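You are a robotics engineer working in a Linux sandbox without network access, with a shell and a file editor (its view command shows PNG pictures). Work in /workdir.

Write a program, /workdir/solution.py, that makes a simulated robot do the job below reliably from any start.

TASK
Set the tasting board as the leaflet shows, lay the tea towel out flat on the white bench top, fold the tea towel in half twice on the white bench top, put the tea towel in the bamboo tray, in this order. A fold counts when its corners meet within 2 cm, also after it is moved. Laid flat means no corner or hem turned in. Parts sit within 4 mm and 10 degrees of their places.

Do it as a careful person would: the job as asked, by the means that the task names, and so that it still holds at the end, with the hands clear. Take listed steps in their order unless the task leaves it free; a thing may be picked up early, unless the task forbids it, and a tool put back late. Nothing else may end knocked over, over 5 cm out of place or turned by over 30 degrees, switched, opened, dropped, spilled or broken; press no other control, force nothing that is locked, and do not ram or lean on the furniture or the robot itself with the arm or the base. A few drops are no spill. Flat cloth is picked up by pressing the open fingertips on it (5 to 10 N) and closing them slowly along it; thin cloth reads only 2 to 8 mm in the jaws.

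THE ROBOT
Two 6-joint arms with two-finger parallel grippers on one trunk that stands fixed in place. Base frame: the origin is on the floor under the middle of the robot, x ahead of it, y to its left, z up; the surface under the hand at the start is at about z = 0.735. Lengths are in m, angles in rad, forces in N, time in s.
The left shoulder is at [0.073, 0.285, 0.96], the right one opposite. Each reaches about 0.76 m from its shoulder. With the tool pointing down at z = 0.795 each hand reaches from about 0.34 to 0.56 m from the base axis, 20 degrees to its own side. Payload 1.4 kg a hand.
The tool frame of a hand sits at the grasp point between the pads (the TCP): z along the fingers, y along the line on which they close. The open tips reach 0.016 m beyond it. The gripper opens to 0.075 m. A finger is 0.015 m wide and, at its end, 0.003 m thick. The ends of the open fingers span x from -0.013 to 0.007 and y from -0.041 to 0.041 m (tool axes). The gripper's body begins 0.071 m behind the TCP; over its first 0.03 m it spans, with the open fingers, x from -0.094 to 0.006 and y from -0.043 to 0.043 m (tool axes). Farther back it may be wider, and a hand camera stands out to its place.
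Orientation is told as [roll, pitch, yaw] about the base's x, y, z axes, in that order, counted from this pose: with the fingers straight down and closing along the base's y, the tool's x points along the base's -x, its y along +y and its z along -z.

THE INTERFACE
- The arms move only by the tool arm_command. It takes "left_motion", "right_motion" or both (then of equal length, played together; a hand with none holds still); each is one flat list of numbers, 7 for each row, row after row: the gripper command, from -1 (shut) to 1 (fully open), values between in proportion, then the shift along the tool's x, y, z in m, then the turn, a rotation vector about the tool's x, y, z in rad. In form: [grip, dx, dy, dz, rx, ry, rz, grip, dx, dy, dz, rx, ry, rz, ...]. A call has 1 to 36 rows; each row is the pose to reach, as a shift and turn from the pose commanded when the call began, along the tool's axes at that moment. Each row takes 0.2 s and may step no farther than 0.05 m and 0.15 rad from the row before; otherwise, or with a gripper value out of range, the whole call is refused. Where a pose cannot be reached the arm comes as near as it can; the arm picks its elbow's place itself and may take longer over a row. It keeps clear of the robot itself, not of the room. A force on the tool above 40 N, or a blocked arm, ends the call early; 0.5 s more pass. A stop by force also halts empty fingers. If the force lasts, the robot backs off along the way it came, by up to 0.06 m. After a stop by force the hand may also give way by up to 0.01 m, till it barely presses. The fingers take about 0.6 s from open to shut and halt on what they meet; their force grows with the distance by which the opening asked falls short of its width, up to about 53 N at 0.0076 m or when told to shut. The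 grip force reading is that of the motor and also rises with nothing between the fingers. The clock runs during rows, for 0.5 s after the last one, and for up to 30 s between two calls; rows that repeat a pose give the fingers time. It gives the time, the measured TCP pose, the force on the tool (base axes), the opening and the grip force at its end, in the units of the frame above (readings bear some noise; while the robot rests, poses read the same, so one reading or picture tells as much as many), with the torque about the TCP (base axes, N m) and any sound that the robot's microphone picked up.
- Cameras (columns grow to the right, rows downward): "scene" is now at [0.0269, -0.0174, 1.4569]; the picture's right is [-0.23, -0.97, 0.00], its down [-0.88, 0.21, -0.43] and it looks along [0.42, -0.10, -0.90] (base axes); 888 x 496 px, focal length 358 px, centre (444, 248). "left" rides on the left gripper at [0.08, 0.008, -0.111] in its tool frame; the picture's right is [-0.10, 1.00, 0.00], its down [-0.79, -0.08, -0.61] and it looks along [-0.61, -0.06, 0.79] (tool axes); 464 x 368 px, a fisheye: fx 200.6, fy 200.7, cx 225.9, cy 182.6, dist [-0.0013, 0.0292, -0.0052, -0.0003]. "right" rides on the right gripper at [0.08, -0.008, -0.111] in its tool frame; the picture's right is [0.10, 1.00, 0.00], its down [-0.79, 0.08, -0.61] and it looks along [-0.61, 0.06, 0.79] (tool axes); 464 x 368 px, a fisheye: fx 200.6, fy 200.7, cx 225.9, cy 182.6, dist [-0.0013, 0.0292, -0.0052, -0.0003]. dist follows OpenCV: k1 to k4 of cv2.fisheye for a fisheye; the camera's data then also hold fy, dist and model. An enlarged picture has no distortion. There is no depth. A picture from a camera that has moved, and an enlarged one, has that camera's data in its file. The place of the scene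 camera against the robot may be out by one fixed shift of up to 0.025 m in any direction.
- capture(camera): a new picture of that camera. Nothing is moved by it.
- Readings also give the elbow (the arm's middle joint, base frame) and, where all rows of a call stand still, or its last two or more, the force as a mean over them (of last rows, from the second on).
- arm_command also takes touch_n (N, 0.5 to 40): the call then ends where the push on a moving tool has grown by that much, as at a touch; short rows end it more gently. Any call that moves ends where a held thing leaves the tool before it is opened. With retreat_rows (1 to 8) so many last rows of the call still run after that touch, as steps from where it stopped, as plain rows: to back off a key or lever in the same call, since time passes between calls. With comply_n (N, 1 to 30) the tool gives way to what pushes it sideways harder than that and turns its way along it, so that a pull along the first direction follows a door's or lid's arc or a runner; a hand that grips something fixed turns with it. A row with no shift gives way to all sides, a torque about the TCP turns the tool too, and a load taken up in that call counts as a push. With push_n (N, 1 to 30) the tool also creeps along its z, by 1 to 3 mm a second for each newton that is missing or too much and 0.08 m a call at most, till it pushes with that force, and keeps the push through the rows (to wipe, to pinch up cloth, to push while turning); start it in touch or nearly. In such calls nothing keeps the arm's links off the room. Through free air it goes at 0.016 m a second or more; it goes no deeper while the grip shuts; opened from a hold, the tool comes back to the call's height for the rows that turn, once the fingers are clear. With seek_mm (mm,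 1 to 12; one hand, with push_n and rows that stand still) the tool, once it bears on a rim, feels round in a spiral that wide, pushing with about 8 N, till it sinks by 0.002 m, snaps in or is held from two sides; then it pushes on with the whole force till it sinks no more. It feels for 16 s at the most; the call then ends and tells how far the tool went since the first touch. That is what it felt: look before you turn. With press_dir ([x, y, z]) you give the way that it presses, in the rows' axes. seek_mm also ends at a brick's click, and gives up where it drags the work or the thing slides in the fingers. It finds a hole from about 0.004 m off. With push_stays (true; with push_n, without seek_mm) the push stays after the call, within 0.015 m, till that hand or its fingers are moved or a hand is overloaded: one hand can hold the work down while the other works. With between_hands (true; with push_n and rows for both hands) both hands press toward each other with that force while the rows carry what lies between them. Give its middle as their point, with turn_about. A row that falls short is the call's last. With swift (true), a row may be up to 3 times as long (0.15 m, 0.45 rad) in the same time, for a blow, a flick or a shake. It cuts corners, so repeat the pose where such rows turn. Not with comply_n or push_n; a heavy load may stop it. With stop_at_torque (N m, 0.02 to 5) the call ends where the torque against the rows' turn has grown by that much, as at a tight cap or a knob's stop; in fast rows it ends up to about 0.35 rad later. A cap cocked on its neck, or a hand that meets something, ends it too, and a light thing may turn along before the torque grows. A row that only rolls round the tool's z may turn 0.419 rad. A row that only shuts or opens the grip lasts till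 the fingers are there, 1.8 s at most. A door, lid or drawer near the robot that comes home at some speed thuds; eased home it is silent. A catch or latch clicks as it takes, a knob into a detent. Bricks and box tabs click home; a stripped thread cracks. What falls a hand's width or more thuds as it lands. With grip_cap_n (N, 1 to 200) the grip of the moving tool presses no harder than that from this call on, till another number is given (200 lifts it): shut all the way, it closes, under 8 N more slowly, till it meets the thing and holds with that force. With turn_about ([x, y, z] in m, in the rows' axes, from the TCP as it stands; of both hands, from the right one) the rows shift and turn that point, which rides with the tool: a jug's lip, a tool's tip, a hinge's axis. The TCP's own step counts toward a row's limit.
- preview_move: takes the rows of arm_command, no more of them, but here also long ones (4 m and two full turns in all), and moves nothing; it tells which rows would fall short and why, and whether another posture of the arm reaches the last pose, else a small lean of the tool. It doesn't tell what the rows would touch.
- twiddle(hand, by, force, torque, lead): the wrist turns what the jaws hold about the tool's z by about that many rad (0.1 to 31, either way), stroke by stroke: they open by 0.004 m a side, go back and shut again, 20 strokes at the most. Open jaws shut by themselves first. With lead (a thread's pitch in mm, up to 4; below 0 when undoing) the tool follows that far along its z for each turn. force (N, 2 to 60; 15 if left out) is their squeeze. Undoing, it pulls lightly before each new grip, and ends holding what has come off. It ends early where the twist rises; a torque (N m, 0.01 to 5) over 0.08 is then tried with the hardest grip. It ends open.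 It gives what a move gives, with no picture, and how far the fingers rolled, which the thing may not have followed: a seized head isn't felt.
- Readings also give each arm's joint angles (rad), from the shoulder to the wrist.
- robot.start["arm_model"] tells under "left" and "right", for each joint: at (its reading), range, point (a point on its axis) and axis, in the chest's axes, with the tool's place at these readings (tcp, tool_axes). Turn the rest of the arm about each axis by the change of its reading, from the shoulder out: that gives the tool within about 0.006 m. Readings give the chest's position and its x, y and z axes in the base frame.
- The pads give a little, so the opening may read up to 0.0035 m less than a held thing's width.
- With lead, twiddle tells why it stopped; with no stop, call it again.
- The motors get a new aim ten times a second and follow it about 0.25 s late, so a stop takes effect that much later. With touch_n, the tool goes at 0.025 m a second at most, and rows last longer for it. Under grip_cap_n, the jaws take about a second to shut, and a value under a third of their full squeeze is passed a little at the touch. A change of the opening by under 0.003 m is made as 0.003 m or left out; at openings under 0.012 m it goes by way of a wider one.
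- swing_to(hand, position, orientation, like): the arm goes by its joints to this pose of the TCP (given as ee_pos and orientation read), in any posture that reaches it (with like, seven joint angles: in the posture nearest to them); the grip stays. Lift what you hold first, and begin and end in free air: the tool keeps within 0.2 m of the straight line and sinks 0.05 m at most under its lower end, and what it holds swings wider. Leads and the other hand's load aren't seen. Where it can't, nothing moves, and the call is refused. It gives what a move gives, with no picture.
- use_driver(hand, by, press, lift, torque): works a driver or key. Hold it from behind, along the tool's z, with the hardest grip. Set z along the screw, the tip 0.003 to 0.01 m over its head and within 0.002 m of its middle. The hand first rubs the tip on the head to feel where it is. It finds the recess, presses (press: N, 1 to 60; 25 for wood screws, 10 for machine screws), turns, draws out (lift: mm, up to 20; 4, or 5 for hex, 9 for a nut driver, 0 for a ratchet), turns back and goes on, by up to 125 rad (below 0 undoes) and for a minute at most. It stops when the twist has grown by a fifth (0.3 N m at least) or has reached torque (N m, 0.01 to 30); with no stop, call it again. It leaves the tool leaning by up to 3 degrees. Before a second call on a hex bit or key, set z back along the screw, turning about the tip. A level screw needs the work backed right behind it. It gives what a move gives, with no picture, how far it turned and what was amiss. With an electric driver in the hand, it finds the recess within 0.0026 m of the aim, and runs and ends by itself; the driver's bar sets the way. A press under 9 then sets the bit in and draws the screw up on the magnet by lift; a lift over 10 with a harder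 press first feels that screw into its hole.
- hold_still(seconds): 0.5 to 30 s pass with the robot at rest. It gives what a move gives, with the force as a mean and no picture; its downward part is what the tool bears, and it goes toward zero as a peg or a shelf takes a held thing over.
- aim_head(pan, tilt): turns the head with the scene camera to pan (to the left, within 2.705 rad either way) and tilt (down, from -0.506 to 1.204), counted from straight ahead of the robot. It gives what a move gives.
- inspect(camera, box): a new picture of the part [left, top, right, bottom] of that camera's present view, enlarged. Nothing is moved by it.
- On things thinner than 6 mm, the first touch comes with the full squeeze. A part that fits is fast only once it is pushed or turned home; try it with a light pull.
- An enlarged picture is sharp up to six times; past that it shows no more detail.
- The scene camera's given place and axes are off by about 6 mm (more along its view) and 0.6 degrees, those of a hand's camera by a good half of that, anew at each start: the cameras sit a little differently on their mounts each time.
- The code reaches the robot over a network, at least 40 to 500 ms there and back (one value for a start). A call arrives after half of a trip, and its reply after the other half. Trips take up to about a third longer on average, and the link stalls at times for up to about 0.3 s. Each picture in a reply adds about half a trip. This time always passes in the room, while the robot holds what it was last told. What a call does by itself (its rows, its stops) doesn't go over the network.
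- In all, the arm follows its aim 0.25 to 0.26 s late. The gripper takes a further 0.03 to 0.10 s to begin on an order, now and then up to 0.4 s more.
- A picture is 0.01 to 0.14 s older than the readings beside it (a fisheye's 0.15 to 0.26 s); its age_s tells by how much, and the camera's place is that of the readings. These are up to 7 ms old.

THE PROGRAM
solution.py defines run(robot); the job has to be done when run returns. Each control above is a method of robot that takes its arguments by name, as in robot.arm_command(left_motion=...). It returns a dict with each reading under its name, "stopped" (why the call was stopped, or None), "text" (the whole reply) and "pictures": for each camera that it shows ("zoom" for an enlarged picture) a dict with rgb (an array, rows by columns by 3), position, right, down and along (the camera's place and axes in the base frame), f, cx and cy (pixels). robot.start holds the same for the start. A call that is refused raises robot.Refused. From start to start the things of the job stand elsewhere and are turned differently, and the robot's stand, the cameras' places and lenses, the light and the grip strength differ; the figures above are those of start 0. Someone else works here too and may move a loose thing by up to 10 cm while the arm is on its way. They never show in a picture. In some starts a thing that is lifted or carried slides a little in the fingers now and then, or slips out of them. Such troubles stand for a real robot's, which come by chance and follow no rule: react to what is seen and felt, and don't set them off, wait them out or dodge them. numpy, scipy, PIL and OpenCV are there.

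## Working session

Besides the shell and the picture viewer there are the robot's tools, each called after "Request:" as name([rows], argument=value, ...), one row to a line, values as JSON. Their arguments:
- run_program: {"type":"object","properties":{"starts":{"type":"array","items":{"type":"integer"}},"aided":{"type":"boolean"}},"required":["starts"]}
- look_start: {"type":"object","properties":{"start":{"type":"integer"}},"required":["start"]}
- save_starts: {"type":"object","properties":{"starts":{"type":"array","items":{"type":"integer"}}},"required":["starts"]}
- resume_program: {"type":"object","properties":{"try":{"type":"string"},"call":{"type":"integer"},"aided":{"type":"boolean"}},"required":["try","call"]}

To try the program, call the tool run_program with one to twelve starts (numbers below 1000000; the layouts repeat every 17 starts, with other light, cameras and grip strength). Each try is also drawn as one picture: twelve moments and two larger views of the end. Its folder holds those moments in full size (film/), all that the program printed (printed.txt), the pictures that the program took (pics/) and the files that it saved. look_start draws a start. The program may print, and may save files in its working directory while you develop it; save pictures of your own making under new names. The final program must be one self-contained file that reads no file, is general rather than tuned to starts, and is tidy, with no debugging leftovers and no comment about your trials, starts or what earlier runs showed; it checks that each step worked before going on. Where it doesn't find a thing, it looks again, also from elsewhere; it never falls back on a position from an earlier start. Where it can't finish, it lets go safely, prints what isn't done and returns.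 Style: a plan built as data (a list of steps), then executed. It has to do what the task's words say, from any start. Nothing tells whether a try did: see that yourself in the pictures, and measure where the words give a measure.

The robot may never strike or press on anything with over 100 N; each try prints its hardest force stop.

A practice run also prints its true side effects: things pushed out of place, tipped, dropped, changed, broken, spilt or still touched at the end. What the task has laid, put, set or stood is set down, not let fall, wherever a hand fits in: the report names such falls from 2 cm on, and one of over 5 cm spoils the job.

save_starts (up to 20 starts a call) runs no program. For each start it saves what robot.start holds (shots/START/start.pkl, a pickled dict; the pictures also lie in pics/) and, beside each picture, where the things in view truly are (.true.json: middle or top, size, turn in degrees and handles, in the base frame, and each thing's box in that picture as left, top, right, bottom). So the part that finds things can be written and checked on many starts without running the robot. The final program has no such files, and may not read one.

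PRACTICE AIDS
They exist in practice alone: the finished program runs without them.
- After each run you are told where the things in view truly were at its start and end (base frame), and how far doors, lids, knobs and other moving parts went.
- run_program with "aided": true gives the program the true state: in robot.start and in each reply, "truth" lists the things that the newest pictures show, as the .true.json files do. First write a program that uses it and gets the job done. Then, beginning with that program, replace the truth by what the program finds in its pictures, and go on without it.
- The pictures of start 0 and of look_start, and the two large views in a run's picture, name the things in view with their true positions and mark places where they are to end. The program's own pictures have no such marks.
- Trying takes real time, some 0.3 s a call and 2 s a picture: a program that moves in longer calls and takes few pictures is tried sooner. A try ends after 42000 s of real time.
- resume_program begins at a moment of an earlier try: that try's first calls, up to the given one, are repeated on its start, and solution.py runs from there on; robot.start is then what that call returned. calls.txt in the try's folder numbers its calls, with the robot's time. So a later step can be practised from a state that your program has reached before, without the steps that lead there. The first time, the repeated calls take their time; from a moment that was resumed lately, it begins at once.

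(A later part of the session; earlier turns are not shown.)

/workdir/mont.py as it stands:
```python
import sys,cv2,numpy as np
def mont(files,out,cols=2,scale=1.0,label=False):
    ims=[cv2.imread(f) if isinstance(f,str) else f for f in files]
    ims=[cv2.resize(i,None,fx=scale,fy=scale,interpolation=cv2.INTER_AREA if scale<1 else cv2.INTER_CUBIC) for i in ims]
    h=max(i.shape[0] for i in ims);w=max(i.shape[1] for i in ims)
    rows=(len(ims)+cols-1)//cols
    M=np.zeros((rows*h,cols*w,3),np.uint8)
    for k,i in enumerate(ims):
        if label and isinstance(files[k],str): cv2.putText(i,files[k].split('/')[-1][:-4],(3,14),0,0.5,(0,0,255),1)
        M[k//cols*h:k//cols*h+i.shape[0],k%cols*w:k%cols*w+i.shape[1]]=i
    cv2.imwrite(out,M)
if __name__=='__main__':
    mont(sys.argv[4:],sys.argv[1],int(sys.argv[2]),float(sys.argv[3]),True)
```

Request:
run_program(starts=[34,51,68,26,43,60,12,29,21,23,39,37], aided=true)

```text
start 34: the program ran to its end; ended at 272 s after 172 calls; force stops 0; side effects: none; picture: runs/011_start34/film.png
truly, at the start (base frame, m): tasting board middle [0.426, -0.411, 0.743], turned -80.0 degrees; clay teapot middle [0.303, -0.228, 0.759], turned -94.0 degrees; teapot lid middle [0.256, -0.652, 0.748], turned 47.0 degrees; tasting cup middle [0.224, -0.519, 0.752], turned -142.0 degrees; tasting cup middle [0.268, -0.352, 0.752], turned -75.0 degrees; tasting cup middle [0.375, -0.608, 0.752], turned 158.0 degrees; tea towel middle [0.457, -0.099, 0.75], its own corners [[0.465, 0.023, 0.736], [0.414, -0.08, 0.736], [0.498, -0.199, 0.736], [0.527, -0.047, 0.736]], 32% lying open; white bench top top [0.52, -0.11, 0.735], turned -90.0 degrees; bamboo tray top [0.36, 0.225, 0.739], turned -90.0 degrees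; bamboo tray middle [0.36, 0.225, 0.746], turned -90.0 degrees; dosing cup middle [0.37, -0.95, 0.754], turned -90.0 degrees
truly, at the end (base frame, m): tasting board middle [0.426, -0.411, 0.743], turned -80.0 degrees; clay teapot middle [0.303, -0.228, 0.759], turned -94.0 degrees; teapot lid middle [0.256, -0.652, 0.748], turned 47.0 degrees; tasting cup middle [0.224, -0.519, 0.752], turned -142.0 degrees; tasting cup middle [0.268, -0.352, 0.752], turned -75.0 degrees; tasting cup middle [0.375, -0.608, 0.752], turned 158.0 degrees; tea towel middle [0.415, -0.043, 0.739], its own corners [[0.281, 0.1, 0.736], [0.274, -0.186, 0.736], [0.468, -0.148, 0.738], [0.565, 0.077, 0.736]], 83% lying open; white bench top top [0.52, -0.11, 0.735], turned -90.0 degrees; bamboo tray top [0.36, 0.225, 0.739], turned -90.0 degrees; bamboo tray middle [0.36, 0.225, 0.746], turned -90.0 degrees
lay the towel out flat: the fingers don't hold the towel
lay the towel out flat: right hand out of reach, approached as far as the arm can: row 4 (row 4: the arm would meet the robot's body; short by 0.021 m and 0.0 rad)
lay the towel out flat: right hand out of reach, approached as far as the arm can: row 4 (row 4: the arm would meet the robot's body; short by 0.022 m and 0.0 rad)
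spread False 0.83 [198 245 285 286 311 392]
real 588 clock 272.2 calls 172

start 51: the program ran to its end; ended at 299 s after 247 calls; force stops 1, the hardest at 40 N; side effects: none; picture: runs/011_start51/film.png
truly, at the start (base frame, m): tasting board middle [0.426, -0.411, 0.743], turned -80.0 degrees; clay teapot middle [0.303, -0.228, 0.759], turned -94.0 degrees; teapot lid middle [0.256, -0.652, 0.748], turned 47.0 degrees; tasting cup middle [0.224, -0.519, 0.752], turned -142.0 degrees; tasting cup middle [0.268, -0.352, 0.752], turned -75.0 degrees; tasting cup middle [0.375, -0.608, 0.752], turned 158.0 degrees; tea towel middle [0.457, -0.099, 0.75], its own corners [[0.465, 0.023, 0.736], [0.414, -0.08, 0.736], [0.498, -0.199, 0.736], [0.527, -0.047, 0.736]], 32% lying open; white bench top top [0.52, -0.11, 0.735], turned -90.0 degrees; bamboo tray top [0.36, 0.225, 0.739], turned -90.0 degrees; bamboo tray middle [0.36, 0.225, 0.746], turned -90.0 degrees
truly, at the end (base frame, m): tasting board middle [0.426, -0.411, 0.743], turned -80.0 degrees; clay teapot middle [0.302, -0.232, 0.759], turned -93.0 degrees; teapot lid middle [0.256, -0.652, 0.748], turned 47.0 degrees; tasting cup middle [0.224, -0.519, 0.752], turned -142.0 degrees; tasting cup middle [0.375, -0.608, 0.752], turned 158.0 degrees; tea towel middle [0.44, -0.04, 0.738], its own corners [[0.307, 0.09, 0.736], [0.333, -0.144, 0.757], [0.566, -0.163, 0.736], [0.557, 0.104, 0.736]], 86% lying open; white bench top top [0.52, -0.11, 0.735], turned -90.0 degrees; bamboo tray top [0.36, 0.227, 0.739], turned -90.0 degrees; bamboo tray middle [0.36, 0.227, 0.746], turned -90.0 degrees
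lay the towel out flat: the towel doesn't come out flat
lay the towel out flat: stopped in row 7 (right hand): the force on the tool passed its limit at 40 N (the readings are from after the stop); the commanded pose is now the measured one
lay the towel out flat: right hand out of reach, approached as far as the arm can: row 1 (row 1: the arm would meet the other arm; short by 0.047 m and 0.017 rad)
spread False 0.86 [235 236 250 267 335 362]
real 966 clock 299.1 calls 247

start 68: the program ran to its end; ended at 132 s after 132 calls; force stops 0; side effects: none; picture: runs/011_start68/film.png
truly, at the start (base frame, m): tasting board middle [0.426, -0.411, 0.743], turned -80.0 degrees; clay teapot middle [0.303, -0.228, 0.759], turned -94.0 degrees; teapot lid middle [0.256, -0.652, 0.748], turned 47.0 degrees; tasting cup middle [0.224, -0.519, 0.752], turned -142.0 degrees; tasting cup middle [0.268, -0.352, 0.752], turned -75.0 degrees; tasting cup middle [0.375, -0.608, 0.752], turned 158.0 degrees; tea towel middle [0.457, -0.099, 0.75], its own corners [[0.465, 0.023, 0.736], [0.414, -0.08, 0.736], [0.498, -0.199, 0.736], [0.527, -0.047, 0.736]], 32% lying open; white bench top top [0.52, -0.11, 0.735], turned -90.0 degrees; bamboo tray top [0.36, 0.225, 0.739], turned -90.0 degrees; bamboo tray middle [0.36, 0.225, 0.746], turned -90.0 degrees
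truly, at the end (base frame, m): tasting board middle [0.426, -0.411, 0.743], turned -80.0 degrees; clay teapot middle [0.303, -0.228, 0.759], turned -94.0 degrees; teapot lid middle [0.256, -0.652, 0.748], turned 47.0 degrees; tasting cup middle [0.224, -0.519, 0.752], turned -142.0 degrees; tasting cup middle [0.268, -0.352, 0.752], turned -75.0 degrees; tasting cup middle [0.375, -0.608, 0.752], turned 158.0 degrees; tea towel middle [0.426, -0.029, 0.737], its own corners [[0.299, 0.117, 0.736], [0.261, -0.14, 0.737], [0.545, -0.195, 0.736], [0.577, 0.084, 0.736]], 94% lying open; white bench top top [0.52, -0.11, 0.735], turned -90.0 degrees; bamboo tray top [0.36, 0.225, 0.739], turned -90.0 degrees; leaflet middle [0.71, -0.391, 0.868], turned -101.0 degrees; bamboo tray middle [0.36, 0.225, 0.746], turned -90.0 degrees
lay the towel out flat: left hand out of reach, approached as far as the arm can: row 30 (row 30: the arm would meet the other arm; short by 0.015 m and 0.035 rad)
lay the towel out flat: left hand out of reach, approached as far as the arm can: row 30 (row 30: the arm would meet the other arm; short by 0.019 m and 0.035 rad)
lay the towel out flat: left hand out of reach, approached as far as the arm can: row 31 (row 31: the arm would meet the other arm; short by 0.022 m and 0.052 rad)
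spread False 0.94 [260 280 281 289 387 397]
real 338 clock 131.5 calls 132

start 26: the program ran to its end; ended at 230 s after 192 calls; force stops 0; side effects: none; picture: runs/011_start26/film.png
truly, at the start (base frame, m): tasting board middle [0.511, -0.416, 0.743], turned -90.0 degrees; clay teapot middle [0.342, -0.342, 0.759], turned 160.0 degrees; teapot lid middle [0.354, -0.444, 0.748], turned -91.0 degrees; tasting cup middle [0.337, -0.575, 0.752], turned -89.0 degrees; tasting cup middle [0.309, -0.197, 0.752], turned 34.0 degrees; tasting cup middle [0.272, -0.455, 0.752], turned -127.0 degrees; tea towel middle [0.492, -0.01, 0.75], its own corners [[0.468, 0.111, 0.736], [0.445, 0.009, 0.736], [0.549, -0.079, 0.736], [0.535, 0.061, 0.736]], 31% lying open; white bench top top [0.57, -0.06, 0.735], turned -90.0 degrees; bamboo tray top [0.41, 0.275, 0.739], turned -90.0 degrees; bamboo tray middle [0.41, 0.275, 0.746], turned -90.0 degrees
truly, at the end (base frame, m): tasting board middle [0.511, -0.416, 0.743], turned -90.0 degrees; clay teapot middle [0.342, -0.342, 0.759], turned 160.0 degrees; teapot lid middle [0.354, -0.444, 0.748], turned -91.0 degrees; tasting cup middle [0.337, -0.575, 0.752], turned -89.0 degrees; tasting cup middle [0.309, -0.197, 0.752], turned 34.0 degrees; tasting cup middle [0.272, -0.455, 0.752], turned -127.0 degrees; tea towel middle [0.503, 0.002, 0.739], its own corners [[0.566, 0.179, 0.744], [0.369, 0.042, 0.736], [0.499, -0.204, 0.736], [0.402, -0.004, 0.736]], 54% lying open; white bench top top [0.57, -0.06, 0.735], turned -90.0 degrees; bamboo tray top [0.41, 0.275, 0.739], turned -90.0 degrees; leaflet middle [0.751, -0.299, 0.868], turned -80.0 degrees; bamboo tray middle [0.41,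 0.275, 0.746], turned -90.0 degrees
lay the towel out flat: the fingers don't hold the towel
lay the towel out flat: the fingers don't hold the towel
lay the towel out flat: the fingers don't hold the towel
spread False 0.54 [ 57 222 240 246 278 389]
real 791 clock 230.3 calls 192

start 43: the program ran to its end; ended at 270 s after 225 calls; force stops 0; side effects: none; picture: runs/011_start43/film.png
truly, at the start (base frame, m): tasting board middle [0.511, -0.416, 0.743], turned -90.0 degrees; clay teapot middle [0.342, -0.342, 0.759], turned 160.0 degrees; teapot lid middle [0.354, -0.444, 0.748], turned -91.0 degrees; tasting cup middle [0.337, -0.575, 0.752], turned -89.0 degrees; tasting cup middle [0.309, -0.197, 0.752], turned 34.0 degrees; tasting cup middle [0.272, -0.455, 0.752], turned -127.0 degrees; tea towel middle [0.492, -0.01, 0.75], its own corners [[0.468, 0.111, 0.736], [0.445, 0.009, 0.736], [0.549, -0.079, 0.736], [0.535, 0.061, 0.736]], 31% lying open; white bench top top [0.57, -0.06, 0.735], turned -90.0 degrees; bamboo tray top [0.41, 0.275, 0.739], turned -90.0 degrees; bamboo tray middle [0.41, 0.275, 0.746], turned -90.0 degrees; dosing cup middle [0.42, -0.9, 0.754], turned -90.0 degrees; dosing cup middle [0.49, -0.91, 0.754], turned -90.0 degrees
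truly, at the end (base frame, m): tasting board middle [0.511, -0.416, 0.743], turned -90.0 degrees; clay teapot middle [0.342, -0.342, 0.759], turned 160.0 degrees; teapot lid middle [0.354, -0.444, 0.748], turned -91.0 degrees; tasting cup middle [0.337, -0.575, 0.752], turned -89.0 degrees; tasting cup middle [0.309, -0.197, 0.752], turned 34.0 degrees; tasting cup middle [0.272, -0.455, 0.752], turned -127.0 degrees; tea towel middle [0.396, 0.005, 0.737], its own corners [[0.474, 0.159, 0.737], [0.256, 0.106, 0.736], [0.281, -0.144, 0.743], [0.513, -0.119, 0.736]], 85% lying open; white bench top top [0.57, -0.06, 0.735], turned -90.0 degrees; bamboo tray top [0.408, 0.277, 0.739], turned -90.0 degrees; bamboo tray middle [0.408, 0.277, 0.746], turned -90.0 degrees
lay the towel out flat: the towel doesn't come out flat
lay the towel out flat: left hand out of reach, approached as far as the arm can: row 29 (row 29: the arm would meet the other arm; short by 0.006 m and 0.017 rad)
lay the towel out flat: left hand out of reach, approached as far as the arm can: row 30 (row 30: the arm would meet the other arm; short by 0.008 m and 0.035 rad)
spread False 0.85 [224 233 251 281 342 359]
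real 818 clock 269.6 calls 225

start 60: the program ran to its end; ended at 6 s after 10 calls; force stops 0; side effects: none; picture: runs/011_start60/film.png
truly, at the start (base frame, m): tasting board middle [0.511, -0.416, 0.743], turned -90.0 degrees; clay teapot middle [0.342, -0.342, 0.759], turned 160.0 degrees; teapot lid middle [0.354, -0.444, 0.748], turned -91.0 degrees; tasting cup middle [0.337, -0.575, 0.752], turned -89.0 degrees; tasting cup middle [0.309, -0.197, 0.752], turned 34.0 degrees; tasting cup middle [0.272, -0.455, 0.752], turned -127.0 degrees; tea towel middle [0.492, -0.01, 0.75], its own corners [[0.468, 0.111, 0.736], [0.445, 0.009, 0.736], [0.549, -0.079, 0.736], [0.535, 0.061, 0.736]], 31% lying open; white bench top top [0.57, -0.06, 0.735], turned -90.0 degrees; bamboo tray top [0.41, 0.275, 0.739], turned -90.0 degrees; bamboo tray middle [0.41, 0.275, 0.746], turned -90.0 degrees
truly, at the end (base frame, m): tasting board middle [0.511, -0.416, 0.743], turned -90.0 degrees; clay teapot middle [0.342, -0.342, 0.759], turned 160.0 degrees; teapot lid middle [0.354, -0.444, 0.748], turned -91.0 degrees; tasting cup middle [0.337, -0.575, 0.752], turned -89.0 degrees; tasting cup middle [0.309, -0.197, 0.752], turned 34.0 degrees; tasting cup middle [0.272, -0.455, 0.752], turned -127.0 degrees; tea towel middle [0.492, -0.01, 0.75], its own corners [[0.468, 0.111, 0.736], [0.445, 0.009, 0.736], [0.549, -0.079, 0.736], [0.535, 0.061, 0.736]], 31% lying open; white bench top top [0.57, -0.06, 0.735], turned -90.0 degrees; bamboo tray top [0.41, 0.275, 0.739], turned -90.0 degrees
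look the bench over: the tasting board doesn't show clearly
look the bench over: the tasting board doesn't show clearly
look the bench over: the tasting board doesn't show clearly
real 10 clock 5.0 calls 7

start 12: the program ran to its end; ended at 207 s after 159 calls; force stops 0; side effects: none; picture: runs/011_start12/film.png
truly, at the start (base frame, m): tasting board middle [0.466, -0.392, 0.743], turned -95.0 degrees; clay teapot middle [0.318, -0.397, 0.759], turned -105.0 degrees; teapot lid middle [0.228, -0.42, 0.748], turned -41.0 degrees; tasting cup middle [0.294, -0.249, 0.752], turned -87.0 degrees; tasting cup middle [0.256, -0.523, 0.752], turned -70.0 degrees; tasting cup middle [0.333, -0.171, 0.752], turned -93.0 degrees; tea towel middle [0.457, -0.053, 0.75], its own corners [[0.47, 0.049, 0.736], [0.441, -0.038, 0.736], [0.502, -0.148, 0.736], [0.488, 0.008, 0.74]], 28% lying open; white bench top top [0.52, -0.06, 0.735], turned -90.0 degrees; bamboo tray top [0.36, 0.275, 0.739], turned -90.0 degrees; bamboo tray middle [0.36, 0.275, 0.746], turned -90.0 degrees; leaflet middle [0.733, -0.359, 0.868], turned -93.0 degrees
truly, at the end (base frame, m): tasting board middle [0.466, -0.392, 0.743], turned -95.0 degrees; clay teapot middle [0.318, -0.397, 0.759], turned -105.0 degrees; teapot lid middle [0.228, -0.42, 0.748], turned -41.0 degrees; tasting cup middle [0.294, -0.249, 0.752], turned -87.0 degrees; tasting cup middle [0.333, -0.171, 0.752], turned -93.0 degrees; tea towel middle [0.434, -0.003, 0.739], its own corners [[0.278, 0.113, 0.736], [0.294, -0.078, 0.736], [0.563, -0.07, 0.74], [0.564, 0.134, 0.736]], 73% lying open; white bench top top [0.52, -0.06, 0.735], turned -90.0 degrees; bamboo tray top [0.36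, 0.275, 0.739], turned -90.0 degrees; bamboo tray middle [0.36, 0.275, 0.746], turned -90.0 degrees
lay the towel out flat: the fingers don't hold the towel
lay the towel out flat: the fingers don't hold the towel
lay the towel out flat: right hand out of reach, approached as far as the arm can: row 29 (row 29: the arm would meet the other arm; short by 0.008 m and 0.035 rad)
spread False 0.73 [192 204 269 287 339 343]
real 648 clock 207.4 calls 159

start 29: the program ran to its end; ended at 158 s after 126 calls; force stops 0; side effects: none; picture: runs/011_start29/film.png
truly, at the start (base frame, m): tasting board middle [0.466, -0.393, 0.743], turned -95.0 degrees; clay teapot middle [0.318, -0.397, 0.759], turned -105.0 degrees; teapot lid middle [0.228, -0.42, 0.748], turned -41.0 degrees; tasting cup middle [0.294, -0.249, 0.752], turned -87.0 degrees; tasting cup middle [0.256, -0.523, 0.752], turned -70.0 degrees; tasting cup middle [0.333, -0.171, 0.752], turned -93.0 degrees; tea towel middle [0.457, -0.053, 0.75], its own corners [[0.47, 0.049, 0.736], [0.441, -0.038, 0.736], [0.502, -0.148, 0.736], [0.488, 0.008, 0.74]], 28% lying open; white bench top top [0.52, -0.06, 0.735], turned -90.0 degrees; bamboo tray top [0.36, 0.275, 0.739], turned -90.0 degrees; bamboo tray middle [0.36, 0.275, 0.746], turned -90.0 degrees; leaflet middle [0.733, -0.359, 0.868], turned -93.0 degrees
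truly, at the end (base frame, m): tasting board middle [0.466, -0.393, 0.743], turned -95.0 degrees; clay teapot middle [0.318, -0.397, 0.759], turned -105.0 degrees; teapot lid middle [0.228, -0.42, 0.748], turned -41.0 degrees; tasting cup middle [0.294, -0.249, 0.752], turned -87.0 degrees; tasting cup middle [0.256, -0.523, 0.752], turned -70.0 degrees; tasting cup middle [0.333, -0.171, 0.752], turned -93.0 degrees; tea towel middle [0.455, -0.178, 0.75], its own corners [[0.355, -0.184, 0.77], [0.289, -0.157, 0.759], [0.44, -0.17, 0.736], [0.56, -0.115, 0.736]], 39% lying open; white bench top top [0.52, -0.06, 0.735], turned -90.0 degrees; leaflet middle [0.733, -0.359, 0.868], turned -93.0 degrees; bamboo tray middle [0.36, 0.275, 0.746], turned -90.0 degrees
lay the towel out flat: left hand out of reach, approached as far as the arm can: row 32 (row 32: the arm would meet the other arm; short by 0.017 m and 0.035 rad)
lay the towel out flat: left hand out of reach, approached as far as the arm can: row 32 (row 32: the arm would meet the other arm; short by 0.025 m and 0.052 rad)
lay the towel out flat: left hand out of reach, approached as far as the arm can: row 31 (row 31: the arm would meet the other arm; short by 0.006 m and 0.017 rad)
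spread False 0.39 [ 72  93 132 153 219 275]
real 463 clock 157.9 calls 126

start 21: the program ran to its end; ended at 750 s after 551 calls; force stops 0; side effects: none; picture: runs/011_start21/film.png
truly, at the start (base frame, m): tasting board middle [0.51, -0.305, 0.743], turned -103.0 degrees; clay teapot middle [0.367, -0.268, 0.759], turned -95.0 degrees; teapot lid middle [0.352, -0.449, 0.748], turned -165.0 degrees; tasting cup middle [0.278, -0.165, 0.752], turned 171.0 degrees; tasting cup middle [0.276, -0.255, 0.752], turned -40.0 degrees; tasting cup middle [0.267, -0.462, 0.752], turned -27.0 degrees; tea towel middle [0.461, -0.006, 0.75], its own corners [[0.495, 0.115, 0.736], [0.422, 0.025, 0.736], [0.474, -0.104, 0.736], [0.529, 0.009, 0.736]], 31% lying open; white bench top top [0.57, -0.01, 0.735], turned -90.0 degrees; bamboo tray top [0.41, 0.325, 0.739], turned -90.0 degrees; bamboo tray middle [0.41, 0.325, 0.746], turned -90.0 degrees; dosing cup middle [0.42, -0.85, 0.754], turned -90.0 degrees; dosing cup middle [0.49, -0.86, 0.754], turned -90.0 degrees; dosing cup middle [0.415, -0.92, 0.754], turned -90.0 degrees; dosing cup middle [0.56, -0.86, 0.754], turned -90.0 degrees
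truly, at the end (base frame, m): tasting board middle [0.511, -0.305, 0.743], turned -103.0 degrees; clay teapot middle [0.546, -0.314, 0.769], turned -103.0 degrees; teapot lid middle [0.546, -0.311, 0.799], turned -37.0 degrees; tasting cup middle [0.473, -0.296, 0.762], turned -121.0 degrees; tasting cup middle [0.488, -0.23, 0.762], turned -41.0 degrees; tasting cup middle [0.456, -0.36, 0.762], turned -39.0 degrees; tea towel middle [0.407, 0.334, 0.75], its own corners [[0.4, 0.297, 0.754], [0.397, 0.415, 0.775], [0.367, 0.263, 0.74], [0.363, 0.314, 0.743]], 21% lying open; white bench top top [0.57, -0.01, 0.735], turned -90.0 degrees; bamboo tray top [0.41, 0.325, 0.739], turned -90.0 degrees
lay the towel out flat: the fingers don't hold the towel
lay the towel out flat: the fingers don't hold the towel
spread True 0.96 [282 285 286 286 393 412]
fold_once True 0.46 [ 27  29 260 263 287 289]
fold_again True 0.21 [ 19  47  47  99 111 117]
put_in_tray True 0.21 [ 42  49  51 111 120 159]
real 1558 clock 748.6 calls 551

start 23: the program ran to its end; ended at 347 s after 306 calls; force stops 0; side effects: none; picture: runs/011_start23/film.png
truly, at the start (base frame, m): tasting board middle [0.563, -0.323, 0.743], turned -97.0 degrees; clay teapot middle [0.423, -0.266, 0.759], turned -94.0 degrees; teapot lid middle [0.359, -0.389, 0.748], turned -101.0 degrees; tasting cup middle [0.399, -0.083, 0.752], turned -21.0 degrees; tasting cup middle [0.474, -0.497, 0.752], turned 151.0 degrees; tasting cup middle [0.323, -0.502, 0.752], turned -160.0 degrees; tea towel middle [0.54, -0.087, 0.751], its own corners [[0.554, 0.031, 0.736], [0.495, -0.063, 0.736], [0.579, -0.19, 0.736], [0.593, -0.04, 0.736]], 31% lying open; white bench top top [0.62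, -0.06, 0.735], turned -90.0 degrees; bamboo tray top [0.46, 0.275, 0.739], turned -90.0 degrees; bamboo tray middle [0.46, 0.275, 0.746], turned -90.0 degrees
truly, at the end (base frame, m): tasting board middle [0.563, -0.323, 0.743], turned -97.0 degrees; clay teapot middle [0.6, -0.329, 0.769], turned -99.0 degrees; teapot lid middle [0.601, -0.329, 0.799], turned -87.0 degrees; tasting cup middle [0.531, -0.252, 0.762], turned 4.0 degrees; tasting cup middle [0.525, -0.318, 0.762], turned 64.0 degrees; tasting cup middle [0.516, -0.384, 0.762], turned -167.0 degrees; tea towel middle [0.54, -0.087, 0.751], its own corners [[0.554, 0.031, 0.736], [0.495, -0.063, 0.736], [0.579, -0.19, 0.736], [0.593, -0.04, 0.736]], 31% lying open; white bench top top [0.62, -0.06, 0.735], turned -90.0 degrees; bamboo tray top [0.46, 0.275, 0.739], turned -90.0 degrees
lay the towel out flat: the tasting board doesn't show clearly
lay the towel out flat: the tasting board doesn't show clearly
lay the towel out flat: the tasting board doesn't show clearly
spread False 0.31 [ 81 101 111 151 152 222]
real 486 clock 343.7 calls 306

start 39: the program ran to its end; ended at 147 s after 159 calls; force stops 0; side effects: none; picture: runs/011_start39/film.png
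truly, at the start (base frame, m): tasting board middle [0.454, -0.219, 0.743], turned -92.0 degrees; clay teapot middle [0.318, -0.077, 0.759], turned 92.0 degrees; teapot lid middle [0.326, -0.301, 0.748], turned -109.0 degrees; tasting cup middle [0.21, -0.14, 0.752], turned -38.0 degrees; tasting cup middle [0.381, -0.417, 0.752], turned 83.0 degrees; tasting cup middle [0.228, -0.303, 0.752], turned -11.0 degrees; tea towel middle [0.467, 0.081, 0.751], its own corners [[0.465, 0.196, 0.736], [0.42, 0.104, 0.736], [0.512, -0.022, 0.736], [0.537, 0.136, 0.736]], 30% lying open; white bench top top [0.52, 0.09, 0.735], turned -90.0 degrees; bamboo tray top [0.36, 0.425, 0.739], turned -90.0 degrees; bamboo tray middle [0.36, 0.425, 0.746], turned -90.0 degrees
truly, at the end (base frame, m): tasting board middle [0.454, -0.219, 0.743], turned -92.0 degrees; clay teapot middle [0.489, -0.221, 0.769], turned -91.0 degrees; teapot lid middle [0.49, -0.221, 0.799], turned -102.0 degrees; tasting cup middle [0.21, -0.14, 0.752], turned -38.0 degrees; tasting cup middle [0.381, -0.417, 0.752], turned 83.0 degrees; tasting cup middle [0.228, -0.303, 0.752], turned -11.0 degrees; tea towel middle [0.467, 0.081, 0.751], its own corners [[0.465, 0.196, 0.736], [0.42, 0.104, 0.736], [0.512, -0.022, 0.736], [0.537, 0.136, 0.736]], 30% lying open; white bench top top [0.52, 0.09, 0.735], turned -90.0 degrees; bamboo tray top [0.36, 0.425, 0.739], turned -90.0 degrees; bamboo tray middle [0.36, 0.425, 0.746], turned -90.0 degrees
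put the cup 1 in its place: right hand out of reach, approached as far as the arm can: row 4 (row 4: the arm would meet the robot's body; short by 0.006 m and 0.0 rad)
put the cup 1 in its place: right hand out of reach, approached as far as the arm can: row 1 (row 1: the arm would meet the robot's body; short by 0.014 m and 0.0 rad)
put the cup 1 in its place: right hand out of reach, approached as far as the arm can: row 2 (row 2: the arm would meet the robot's body; short by 0.006 m and 0.0 rad)
real 208 clock 147.4 calls 159

start 37: the program ran to its end; ended at 592 s after 491 calls; force stops 0; side effects: none; picture: runs/011_start37/film.png
truly, at the start (base frame, m): tasting board middle [0.556, -0.256, 0.743], turned -97.0 degrees; clay teapot middle [0.399, -0.103, 0.759], turned -90.0 degrees; teapot lid middle [0.383, -0.39, 0.748], turned -79.0 degrees; tasting cup middle [0.397, -0.281, 0.752], turned -70.0 degrees; tasting cup middle [0.313, -0.231, 0.752], turned -104.0 degrees; tasting cup middle [0.338, -0.504, 0.752], turned 117.0 degrees; tea towel middle [0.555, 0.071, 0.749], its own corners [[0.573, 0.199, 0.736], [0.509, 0.095, 0.736], [0.577, -0.025, 0.736], [0.617, 0.094, 0.736]], 35% lying open; white bench top top [0.62, 0.04, 0.735], turned -90.0 degrees; bamboo tray top [0.46, 0.375, 0.739], turned -90.0 degrees; bamboo tray middle [0.46, 0.375, 0.746], turned -90.0 degrees; dosing cup middle [0.47, -0.8, 0.754], turned -90.0 degrees
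truly, at the end (base frame, m): tasting board middle [0.556, -0.256, 0.743], turned -97.0 degrees; clay teapot middle [0.591, -0.262, 0.769], turned -98.0 degrees; teapot lid middle [0.593, -0.26, 0.799], turned -66.0 degrees; tasting cup middle [0.525, -0.186, 0.762], turned -57.0 degrees; tasting cup middle [0.518, -0.252, 0.762], turned -21.0 degrees; tasting cup middle [0.509, -0.317, 0.762], turned 91.0 degrees; tea towel middle [0.517, 0.1, 0.739], its own corners [[0.431, 0.217, 0.736], [0.392, 0.046, 0.736], [0.582, -0.082, 0.736], [0.567, 0.147, 0.736]], 71% lying open; white bench top top [0.62, 0.04, 0.735], turned -90.0 degrees; bamboo tray top [0.46, 0.375, 0.739], turned -90.0 degrees; bamboo tray middle [0.46, 0.375, 0.746], turned -90.0 degrees
put the cup 3 in its place: the hand's camera doesn't show the cup clearly
lay the towel out flat: the fingers don't hold the towel
lay the towel out flat: the fingers don't hold the towel
lay the towel out flat: left hand out of reach, approached as far as the arm can: row 2 (row 2: the arm would meet the other arm; short by 0.004 m and 0.0 rad)
spread False 0.71 [153 175 202 229 229 335]
real 1347 clock 591.8 calls 491
```

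```bash
cd /workdir/runs; grep -n "STEP lay" 011_start21/dbg.txt; awk '/STEP lay/{f=1} f' 011_start21/dbg.txt | grep -v "survey\|stretch\|TRUE shut\|TRUE pressed\|cloth seen" | cut -c1-230 | head -120
```

```text
256: 350  398.8 STEP lay the towel out flat
 350  398.8 STEP lay the towel out flat
 357  412.3 fingers left [ 0.002 -0.001 -0.005] 0.875
 357  412.3 slab seen [  3.776 -14.783  -9.222] [-0.978  3.111 -0.331] 0.875
 361  416.8 TRUE look 0.31 0.785 [[495, 115, 736], [422, 25, 736], [474, -104, 736], [529, 9, 736]]
 361  416.8 flat? 0.0268 [0.215 0.154 0.226 0.128] [0.207 0.306] [0.016 0.035 0.003 0.02 ]
 361  416.8 pair 0.0759 0.4644 0.2461 False ('right', [0.538, -0.068], 1.13, np.float64(0.8)) ('left', [0.48, 0.094], -0.7, np.float64(0.92))
 370  434.4 pressed right 2.6284 [-1.606 12.759 -0.118] [-2.9, -1.9, 9.0]
 372  436.1 pressed left -5.3268 [0.988 0.199 0.   ] [1.1, -1.1, 11.9]
 375  440.3 pressed right 1.5176 [-9.52  -2.202 -0.158] [-4.4, -1.1, 8.0]
 378  444.2 pressed right -0.5416 [ 0.922  8.934 -0.267] [1.1, 1.0, 9.8]
 381  454.2 PRINT lay the towel out flat: the fingers don't hold the towel
 383  456.9 TRUE opened 0.38 0.778 [[483, 135, 736], [410, 30, 736], [479, -106, 736], [594, -38, 736]] ('l', [478, 92, 748], 36.0) ('r', [537, -59, 747], 36.0)
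 394  469.9 TRUE look 0.38 0.778 [[483, 135, 736], [410, 30, 736], [479, -106, 736], [596, -33, 736]]
 394  469.9 flat? 0.0319 [0.136 0.178 0.237 0.182] [0.216 0.286] [0.01  0.008 0.017 0.001]
 394  469.9 pair 0.203 0.6924 0.4717 False ('right', [0.567, -0.028], 1.12, np.float64(0.68)) ('left', [0.451, 0.125], 0.57, np.float64(0.86))
 403  488.6 pressed right 4.3889 [-5.065 -3.793 -0.269] [1.2, -0.9, 9.8]
 405  490.3 pressed left 1.6456 [ 2.88  -2.619 -0.098] [-0.4, 0.7, 8.1]
 408  494.3 pressed right 0.6693 [-3.367 -2.515 -0.039] [0.7, -0.7, 9.2]
 411  498.6 pressed right 0.0393 [-1.663 -3.092  0.269] [-4.5, -3.4, 10.1]
 414  513.2 TRUE lifted 0.39 0.778 [[468, 142, 737], [408, 32, 736], [477, -106, 736], [579, -21, 743]] ('l', [452, 121, 747], 2.7) ('r', [561, -27, 742], 2.6)
 419  521.7 TRUE hung 0.17 1.069 [[465, 146, 1057], [419, 159, 818], [412, -123, 809], [448, -89, 1054]] ('l', [428, 145, 1048], 2.7) ('r', [430, -93, 1049], 2.6)
 419  521.7 lay [1. 0. 0.] -36.3561 [[0.5, 0.9, 1.6, 2.5, 0.8, 1.0, 1.3], [0.6, 1.0, 1.4, 1.9, 0.7, 1.1, 0.5]]
 422  530.6 TRUE laid 0.9 0.761 [[601, 145, 749], [314, 167, 736], [306, -127, 736], [591, -89, 740]] ('l', [563, 142, 741], 2.7) ('r', [565, -88, 746], 2.6)
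 424  532.8 TRUE opened 0.95 0.747 [[603, 168, 737], [314, 167, 736], [306, -127, 736], [596, -106, 737]] ('l', [560, 143, 737], 35.7) ('r', [565, -87, 743], 35.6)
 429  540.8 TRUE look 0.95 0.747 [[603, 168, 737], [314, 167, 736], [306, -127, 736], [596, -106, 736]]
 429  540.8 flat? 0.0834 [0.296 0.293 0.286 0.281] [0.4   0.416] [0.001 0.003 0.014 0.001]
 429  540.8 pair 0.7684 0.8289 0.7959 True ('left', [0.323, 0.157], 0.85, np.float64(0.84)) ('right', [0.319, -0.102], -0.78, np.float64(0.83))
 438  556.4 pressed left 3.3751 [-1.018  0.277 -0.014] [0.8, 0.0, 8.8]
 440  558.1 pressed right -5.1982 [ 0.678 -2.63   0.011] [-0.4, 0.4, 15.0]
 443  572.5 PRINT lay the towel out flat: the fingers don't hold the towel
 445  574.7 TRUE opened 0.96 0.745 [[597, 178, 737], [311, 170, 737], [307, -115, 736], [593, -104, 736]] ('l', [323, 154, 750], 36.2) ('r', [323, -101, 750], 36.0)
 456  586.2 TRUE look 0.96 0.745 [[597, 178, 737], [311, 170, 737], [307, -115, 736], [593, -104, 736]]
 456  586.2 flat? 0.0848 [0.298 0.29  0.289 0.29 ] [0.408 0.416] [0.011 0.008 0.008 0.   ]
 456  586.2 PRINT spread True 0.96 [282 285 286 286 393 412]
 456  586.2 STEP fold the towel in half
 459  586.2 TRUE look 0.96 0.745 [[597, 178, 737], [311, 170, 737], [307, -115, 736], [593, -104, 736]]
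 468  607.4 pressed left 3.7474 [-4.37   0.336 -0.03 ] [-4.1, 1.3, 9.1]
 470  609.1 pressed right 2.6897 [-0.284 -0.143  0.021] [-1.9, 0.1, 7.9]
 473  613.5 pressed left 0.3304 [-0.766 -0.923 -0.017] [-2.4, 1.3, 10.1]
 476  623.4 TRUE lifted 0.92 0.761 [[600, 151, 736], [318, 164, 737], [323, -123, 736], [594, -80, 739]] ('l', [583, 150, 746], 2.0) ('r', [587, -66, 749], 2.6)
 484  634.1 at goal left [ 3.9   -8.772  2.343]
 486  635.8 at goal right [ 3.598 11.63   7.952]
 486  635.8 TRUE folded 0.45 0.762 [[320, 147, 737], [298, 164, 740], [302, -122, 736], [305, -90, 738]] ('l', [299, 149, 742], 1.9) ('r', [302, -79, 748], 2.6)
 488  639.0 TRUE opened 0.46 0.757 [[320, 160, 738], [296, 168, 736], [303, -122, 736], [311, -96, 739]] ('l', [298, 149, 741], 29.9) ('r', [300, -78, 747], 29.6)
 493  645.9 TRUE look 0.46 0.757 [[324, 164, 741], [296, 167, 736], [303, -122, 736], [311, -96, 739]]
 493  645.9 FOLD1 [0.138 0.301 0.122 0.304] [0.137 0.305 0.137 0.305] [0.017 0.007 0.001 0.006]
 493  645.9 PRINT fold_once True 0.46 [ 27  29 260 263 287 289]
 493  645.9 STEP fold the towel in half again
 496  645.9 TRUE look 0.46 0.757 [[324, 164, 741], [296, 167, 736], [303, -122, 736], [311, -96, 739]]
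 496  645.9 second ('left', -1.61, np.float64(0.85))
 503  663.4 pressed left 4.0812 [-2.876 -0.887  0.501] [-3.1, 0.4, 9.4]
 506  668.6 TRUE lifted 0.42 0.767 [[343, 170, 745], [308, 179, 736], [302, -110, 736], [311, -82, 739]] ('l', [350, 181, 749], 1.8)
 512  677.8 at goal left [ 1.31  -0.362  2.704]
 512  677.8 TRUE folded 0.2 0.783 [[342, -140, 748], [318, -30, 772], [298, -140, 736], [299, -122, 740]] ('l', [342, -117, 745], 1.8)
 514  681.0 TRUE opened 0.2 0.786 [[335, -143, 746], [318, -34, 774], [297, -140, 736], [298, -122, 741]] ('l', [342, -117, 744], 29.7)
 519  690.0 TRUE look 0.21 0.784 [[342, -137, 750], [319, -31, 772], [297, -140, 736], [299, -122, 740]]
 519  690.0 FOLD2 [0.121 0.105 0.147 0.158] [0.136 0.151 0.136 0.151] [0.009 0.009 0.    0.028]
 519  690.0 PRINT fold_again True 0.21 [ 19  47  47  99 111 117]
 519  690.0 STEP put the towel in the tray
 522  690.0 TRUE look 0.21 0.784 [[342, -137, 750], [319, -31, 772], [297, -140, 736], [299, -122, 740]]
 529  707.4 pressed left 9.0126 [-3.273  4.271  2.9  ] [0.8, -1.1, 8.9]
 532  711.4 pressed left 1.5 [-3.355  8.386  2.692] [-0.6, 0.3, 10.7]
 535  715.2 pressed left -0.0921 [ 0.345 -1.115  2.7  ] [0.8, -3.8, 11.3]
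 538  725.9 TRUE lifted 0.2 0.785 [[341, -126, 757], [343, -35, 773], [300, -136, 736], [304, -119, 739]] ('l', [345, -135, 747], 3.9)
 539  728.3 TRUE up 0.17 0.926 [[339, -59, 909], [395, -19, 806], [297, -133, 736], [311, -117, 740]] ('l', [345, -67, 900], 3.9)
 544  739.9 TRUE down 0.19 0.792 [[411, 310, 765], [398, 407, 782], [367, 263, 740], [363, 314, 743]] ('l', [416, 299, 754], 3.9)
 546  742.6 TRUE opened 0.2 0.787 [[400, 300, 755], [397, 415, 774], [367, 263, 740], [363, 314, 743]] ('l', [419, 299, 755], 29.9)
 551  748.6 TRUE look 0.21 0.787 [[400, 297, 754], [397, 415, 775], [367, 263, 740], [363, 314, 743]]
 551  748.6 PRINT put_in_tray True 0.21 [ 42  49  51 111 120 159]
 551  748.6 STEP take the hands clear
```

```bash
cd /workdir/dev; cat lib.py t16.py show.py
```

```text
import glob as _g
def dbg(*a): print('   #',*[np.round(x,4) if isinstance(x,(float,np.ndarray,np.floating)) else x for x in a])
for _f in sorted(_g.glob('/workdir/src/*.py')):
    exec(compile(open(_f).read(),_f,'exec'))
import pickle,sys,glob
sys.path.insert(0,'/workdir')
from mont import mont
np.set_printoptions(precision=4,suppress=True,linewidth=170)
def bgr(v): return np.clip(v.rgb[...,::-1]*200,0,255).astype(np.uint8).copy()
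def dots(im,uv,c=(0,0,255),r=1):
    for p in np.asarray(uv).reshape(-1,2):
        if np.all(np.abs(p)<5000): cv2.circle(im,(int(round(p[0]*16)),int(round(p[1]*16))),int(r*16),c,-1,cv2.LINE_AA,4)
    return im
def tr(e,name): return [t for t in e['truth'] if t['name']==name and 'centre' in t]
def views(run):
    V=pickle.load(open(glob.glob(f'/workdir/runs/{run}')[0]+'/views.pkl','rb')); return {e['n']:e for e in V}
def view_of(e):
    p=dict(e['pic']); p['rgb']=cv2.imdecode(p['rgb'],-1); v=View(p,e['white']); v.pose=Pose(*e['pose']); return v
from lib import *
def cloth_of(v):
    px=np.argwhere(blobs(opened(is_cloth(v),2),100)[0])[::20,::-1]
    return Cloth(v,v.on_level(px,BENCH_Z))
def draw(c,C=None,label='',size=380,view=None):
    im=np.clip(c.chart.draw(view,view.rgb)[...,::-1]*250,0,255).astype(np.uint8); n=im.shape[0]; k=size/n
    im=np.ascontiguousarray(cv2.resize(im,(size,size),interpolation=cv2.INTER_AREA if k<1 else cv2.INTER_LINEAR).transpose(1,0,2)[::-1,::-1])
    px=lambda p:(size-1-c.chart.cells(p)*k)[...,::-1]
    for q in c.corners():
        u=px(q.point).astype(int); col=(0,0,255) if q.trust>0.4 else (255,0,0)
        cv2.circle(im,tuple(u.tolist()),2,col,-1)
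        if q.trust>0.08: cv2.putText(im,f'{q.trust*100:.0f}',(int(u[0])+4,int(u[1])-4),0,.45,col,1)
    if C is not None:
        for i,u in enumerate(px(np.array(C)).astype(int)): cv2.putText(im,'abcd'[i],(int(u[0])-4,int(u[1])+4),0,.5,(0,200,255),2)
    cv2.putText(im,label,(3,14),0,.45,(0,0,0),1); return im,px
def towel_truth(e):
    t=[x for x in e['truth'] or [] if x['name']=='tea towel' and 'own_corners' in x]; return t[0] if t else None
if __name__=='__main__':
    ims=[]
    for run in ['010_start2','010_start5','010_start16']:
        V=views(run); L=[int(l.split()[0]) for l in open(f'/workdir/runs/{run}/dbg.txt') if 'TRUE look' in l]
        for k in L[:2]:
            v=view_of(V[k]); ims.append(draw(cloth_of(v),towel_truth(V[k])['own_corners'],f'{run} {k}',310,v)[0])
    for d in sorted(glob.glob('/workdir/runs/008_*')):
        L=pickle.load(open(d+'/log.pkl','rb')); w=L and View(L[0]['pic']).white
        for e in L[1:]:
            if e['cam']!='scene' and 'zoom' not in e['cam']: continue
            v=View(e['pic'],w)
            if is_cloth(v).mean()>0.15 and not is_cloth(v)[:,0].any():
                ims.append(draw(cloth_of(v),towel_truth(e)['own_corners'],d[-7:],310,v)[0]); break
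    mont(ims,'../pics/a.png',5,1)
from lib import *
# show.py cols scale run:n,n,n run:n ...
ims=[]
for a in sys.argv[3:]:
    run,ns=a.split(':'); V=views(run)
    for n in ns.split(','):
        k=min(V,key=lambda k:abs(k-int(n))); e=V[k]; v=view_of(e); im=np.clip(v.rgb[...,::-1]*230,0,255).astype(np.uint8).copy()
        t=[x for x in e['truth'] or [] if x['name']=='tea towel' and 'own_corners' in x]
        if t:
            for i,p in enumerate(v.project(t[0]['own_corners'])):
                if np.abs(p).max()<3000: cv2.putText(im,str(i),(int(p[0])-4,int(p[1])+4),0,.45,(0,0,255),1)
        s=464/im.shape[1]; s=min(s,368/im.shape[0]); im=cv2.resize(im,None,fx=s,fy=s,interpolation=cv2.INTER_AREA)
        cv2.putText(im,f"{run[-7:]} {k} {e['cam']}",(3,14),0,.55,(0,0,255),1); ims.append(im)
mont(ims,'../pics/a.png',int(sys.argv[1]),float(sys.argv[2]))
```

```bash
cd /workdir/dev; python3 show.py 4 0.85 011_start21:429,456,468,470,484,486,493,503,512,519,551,438
```

```text
(no output)
```

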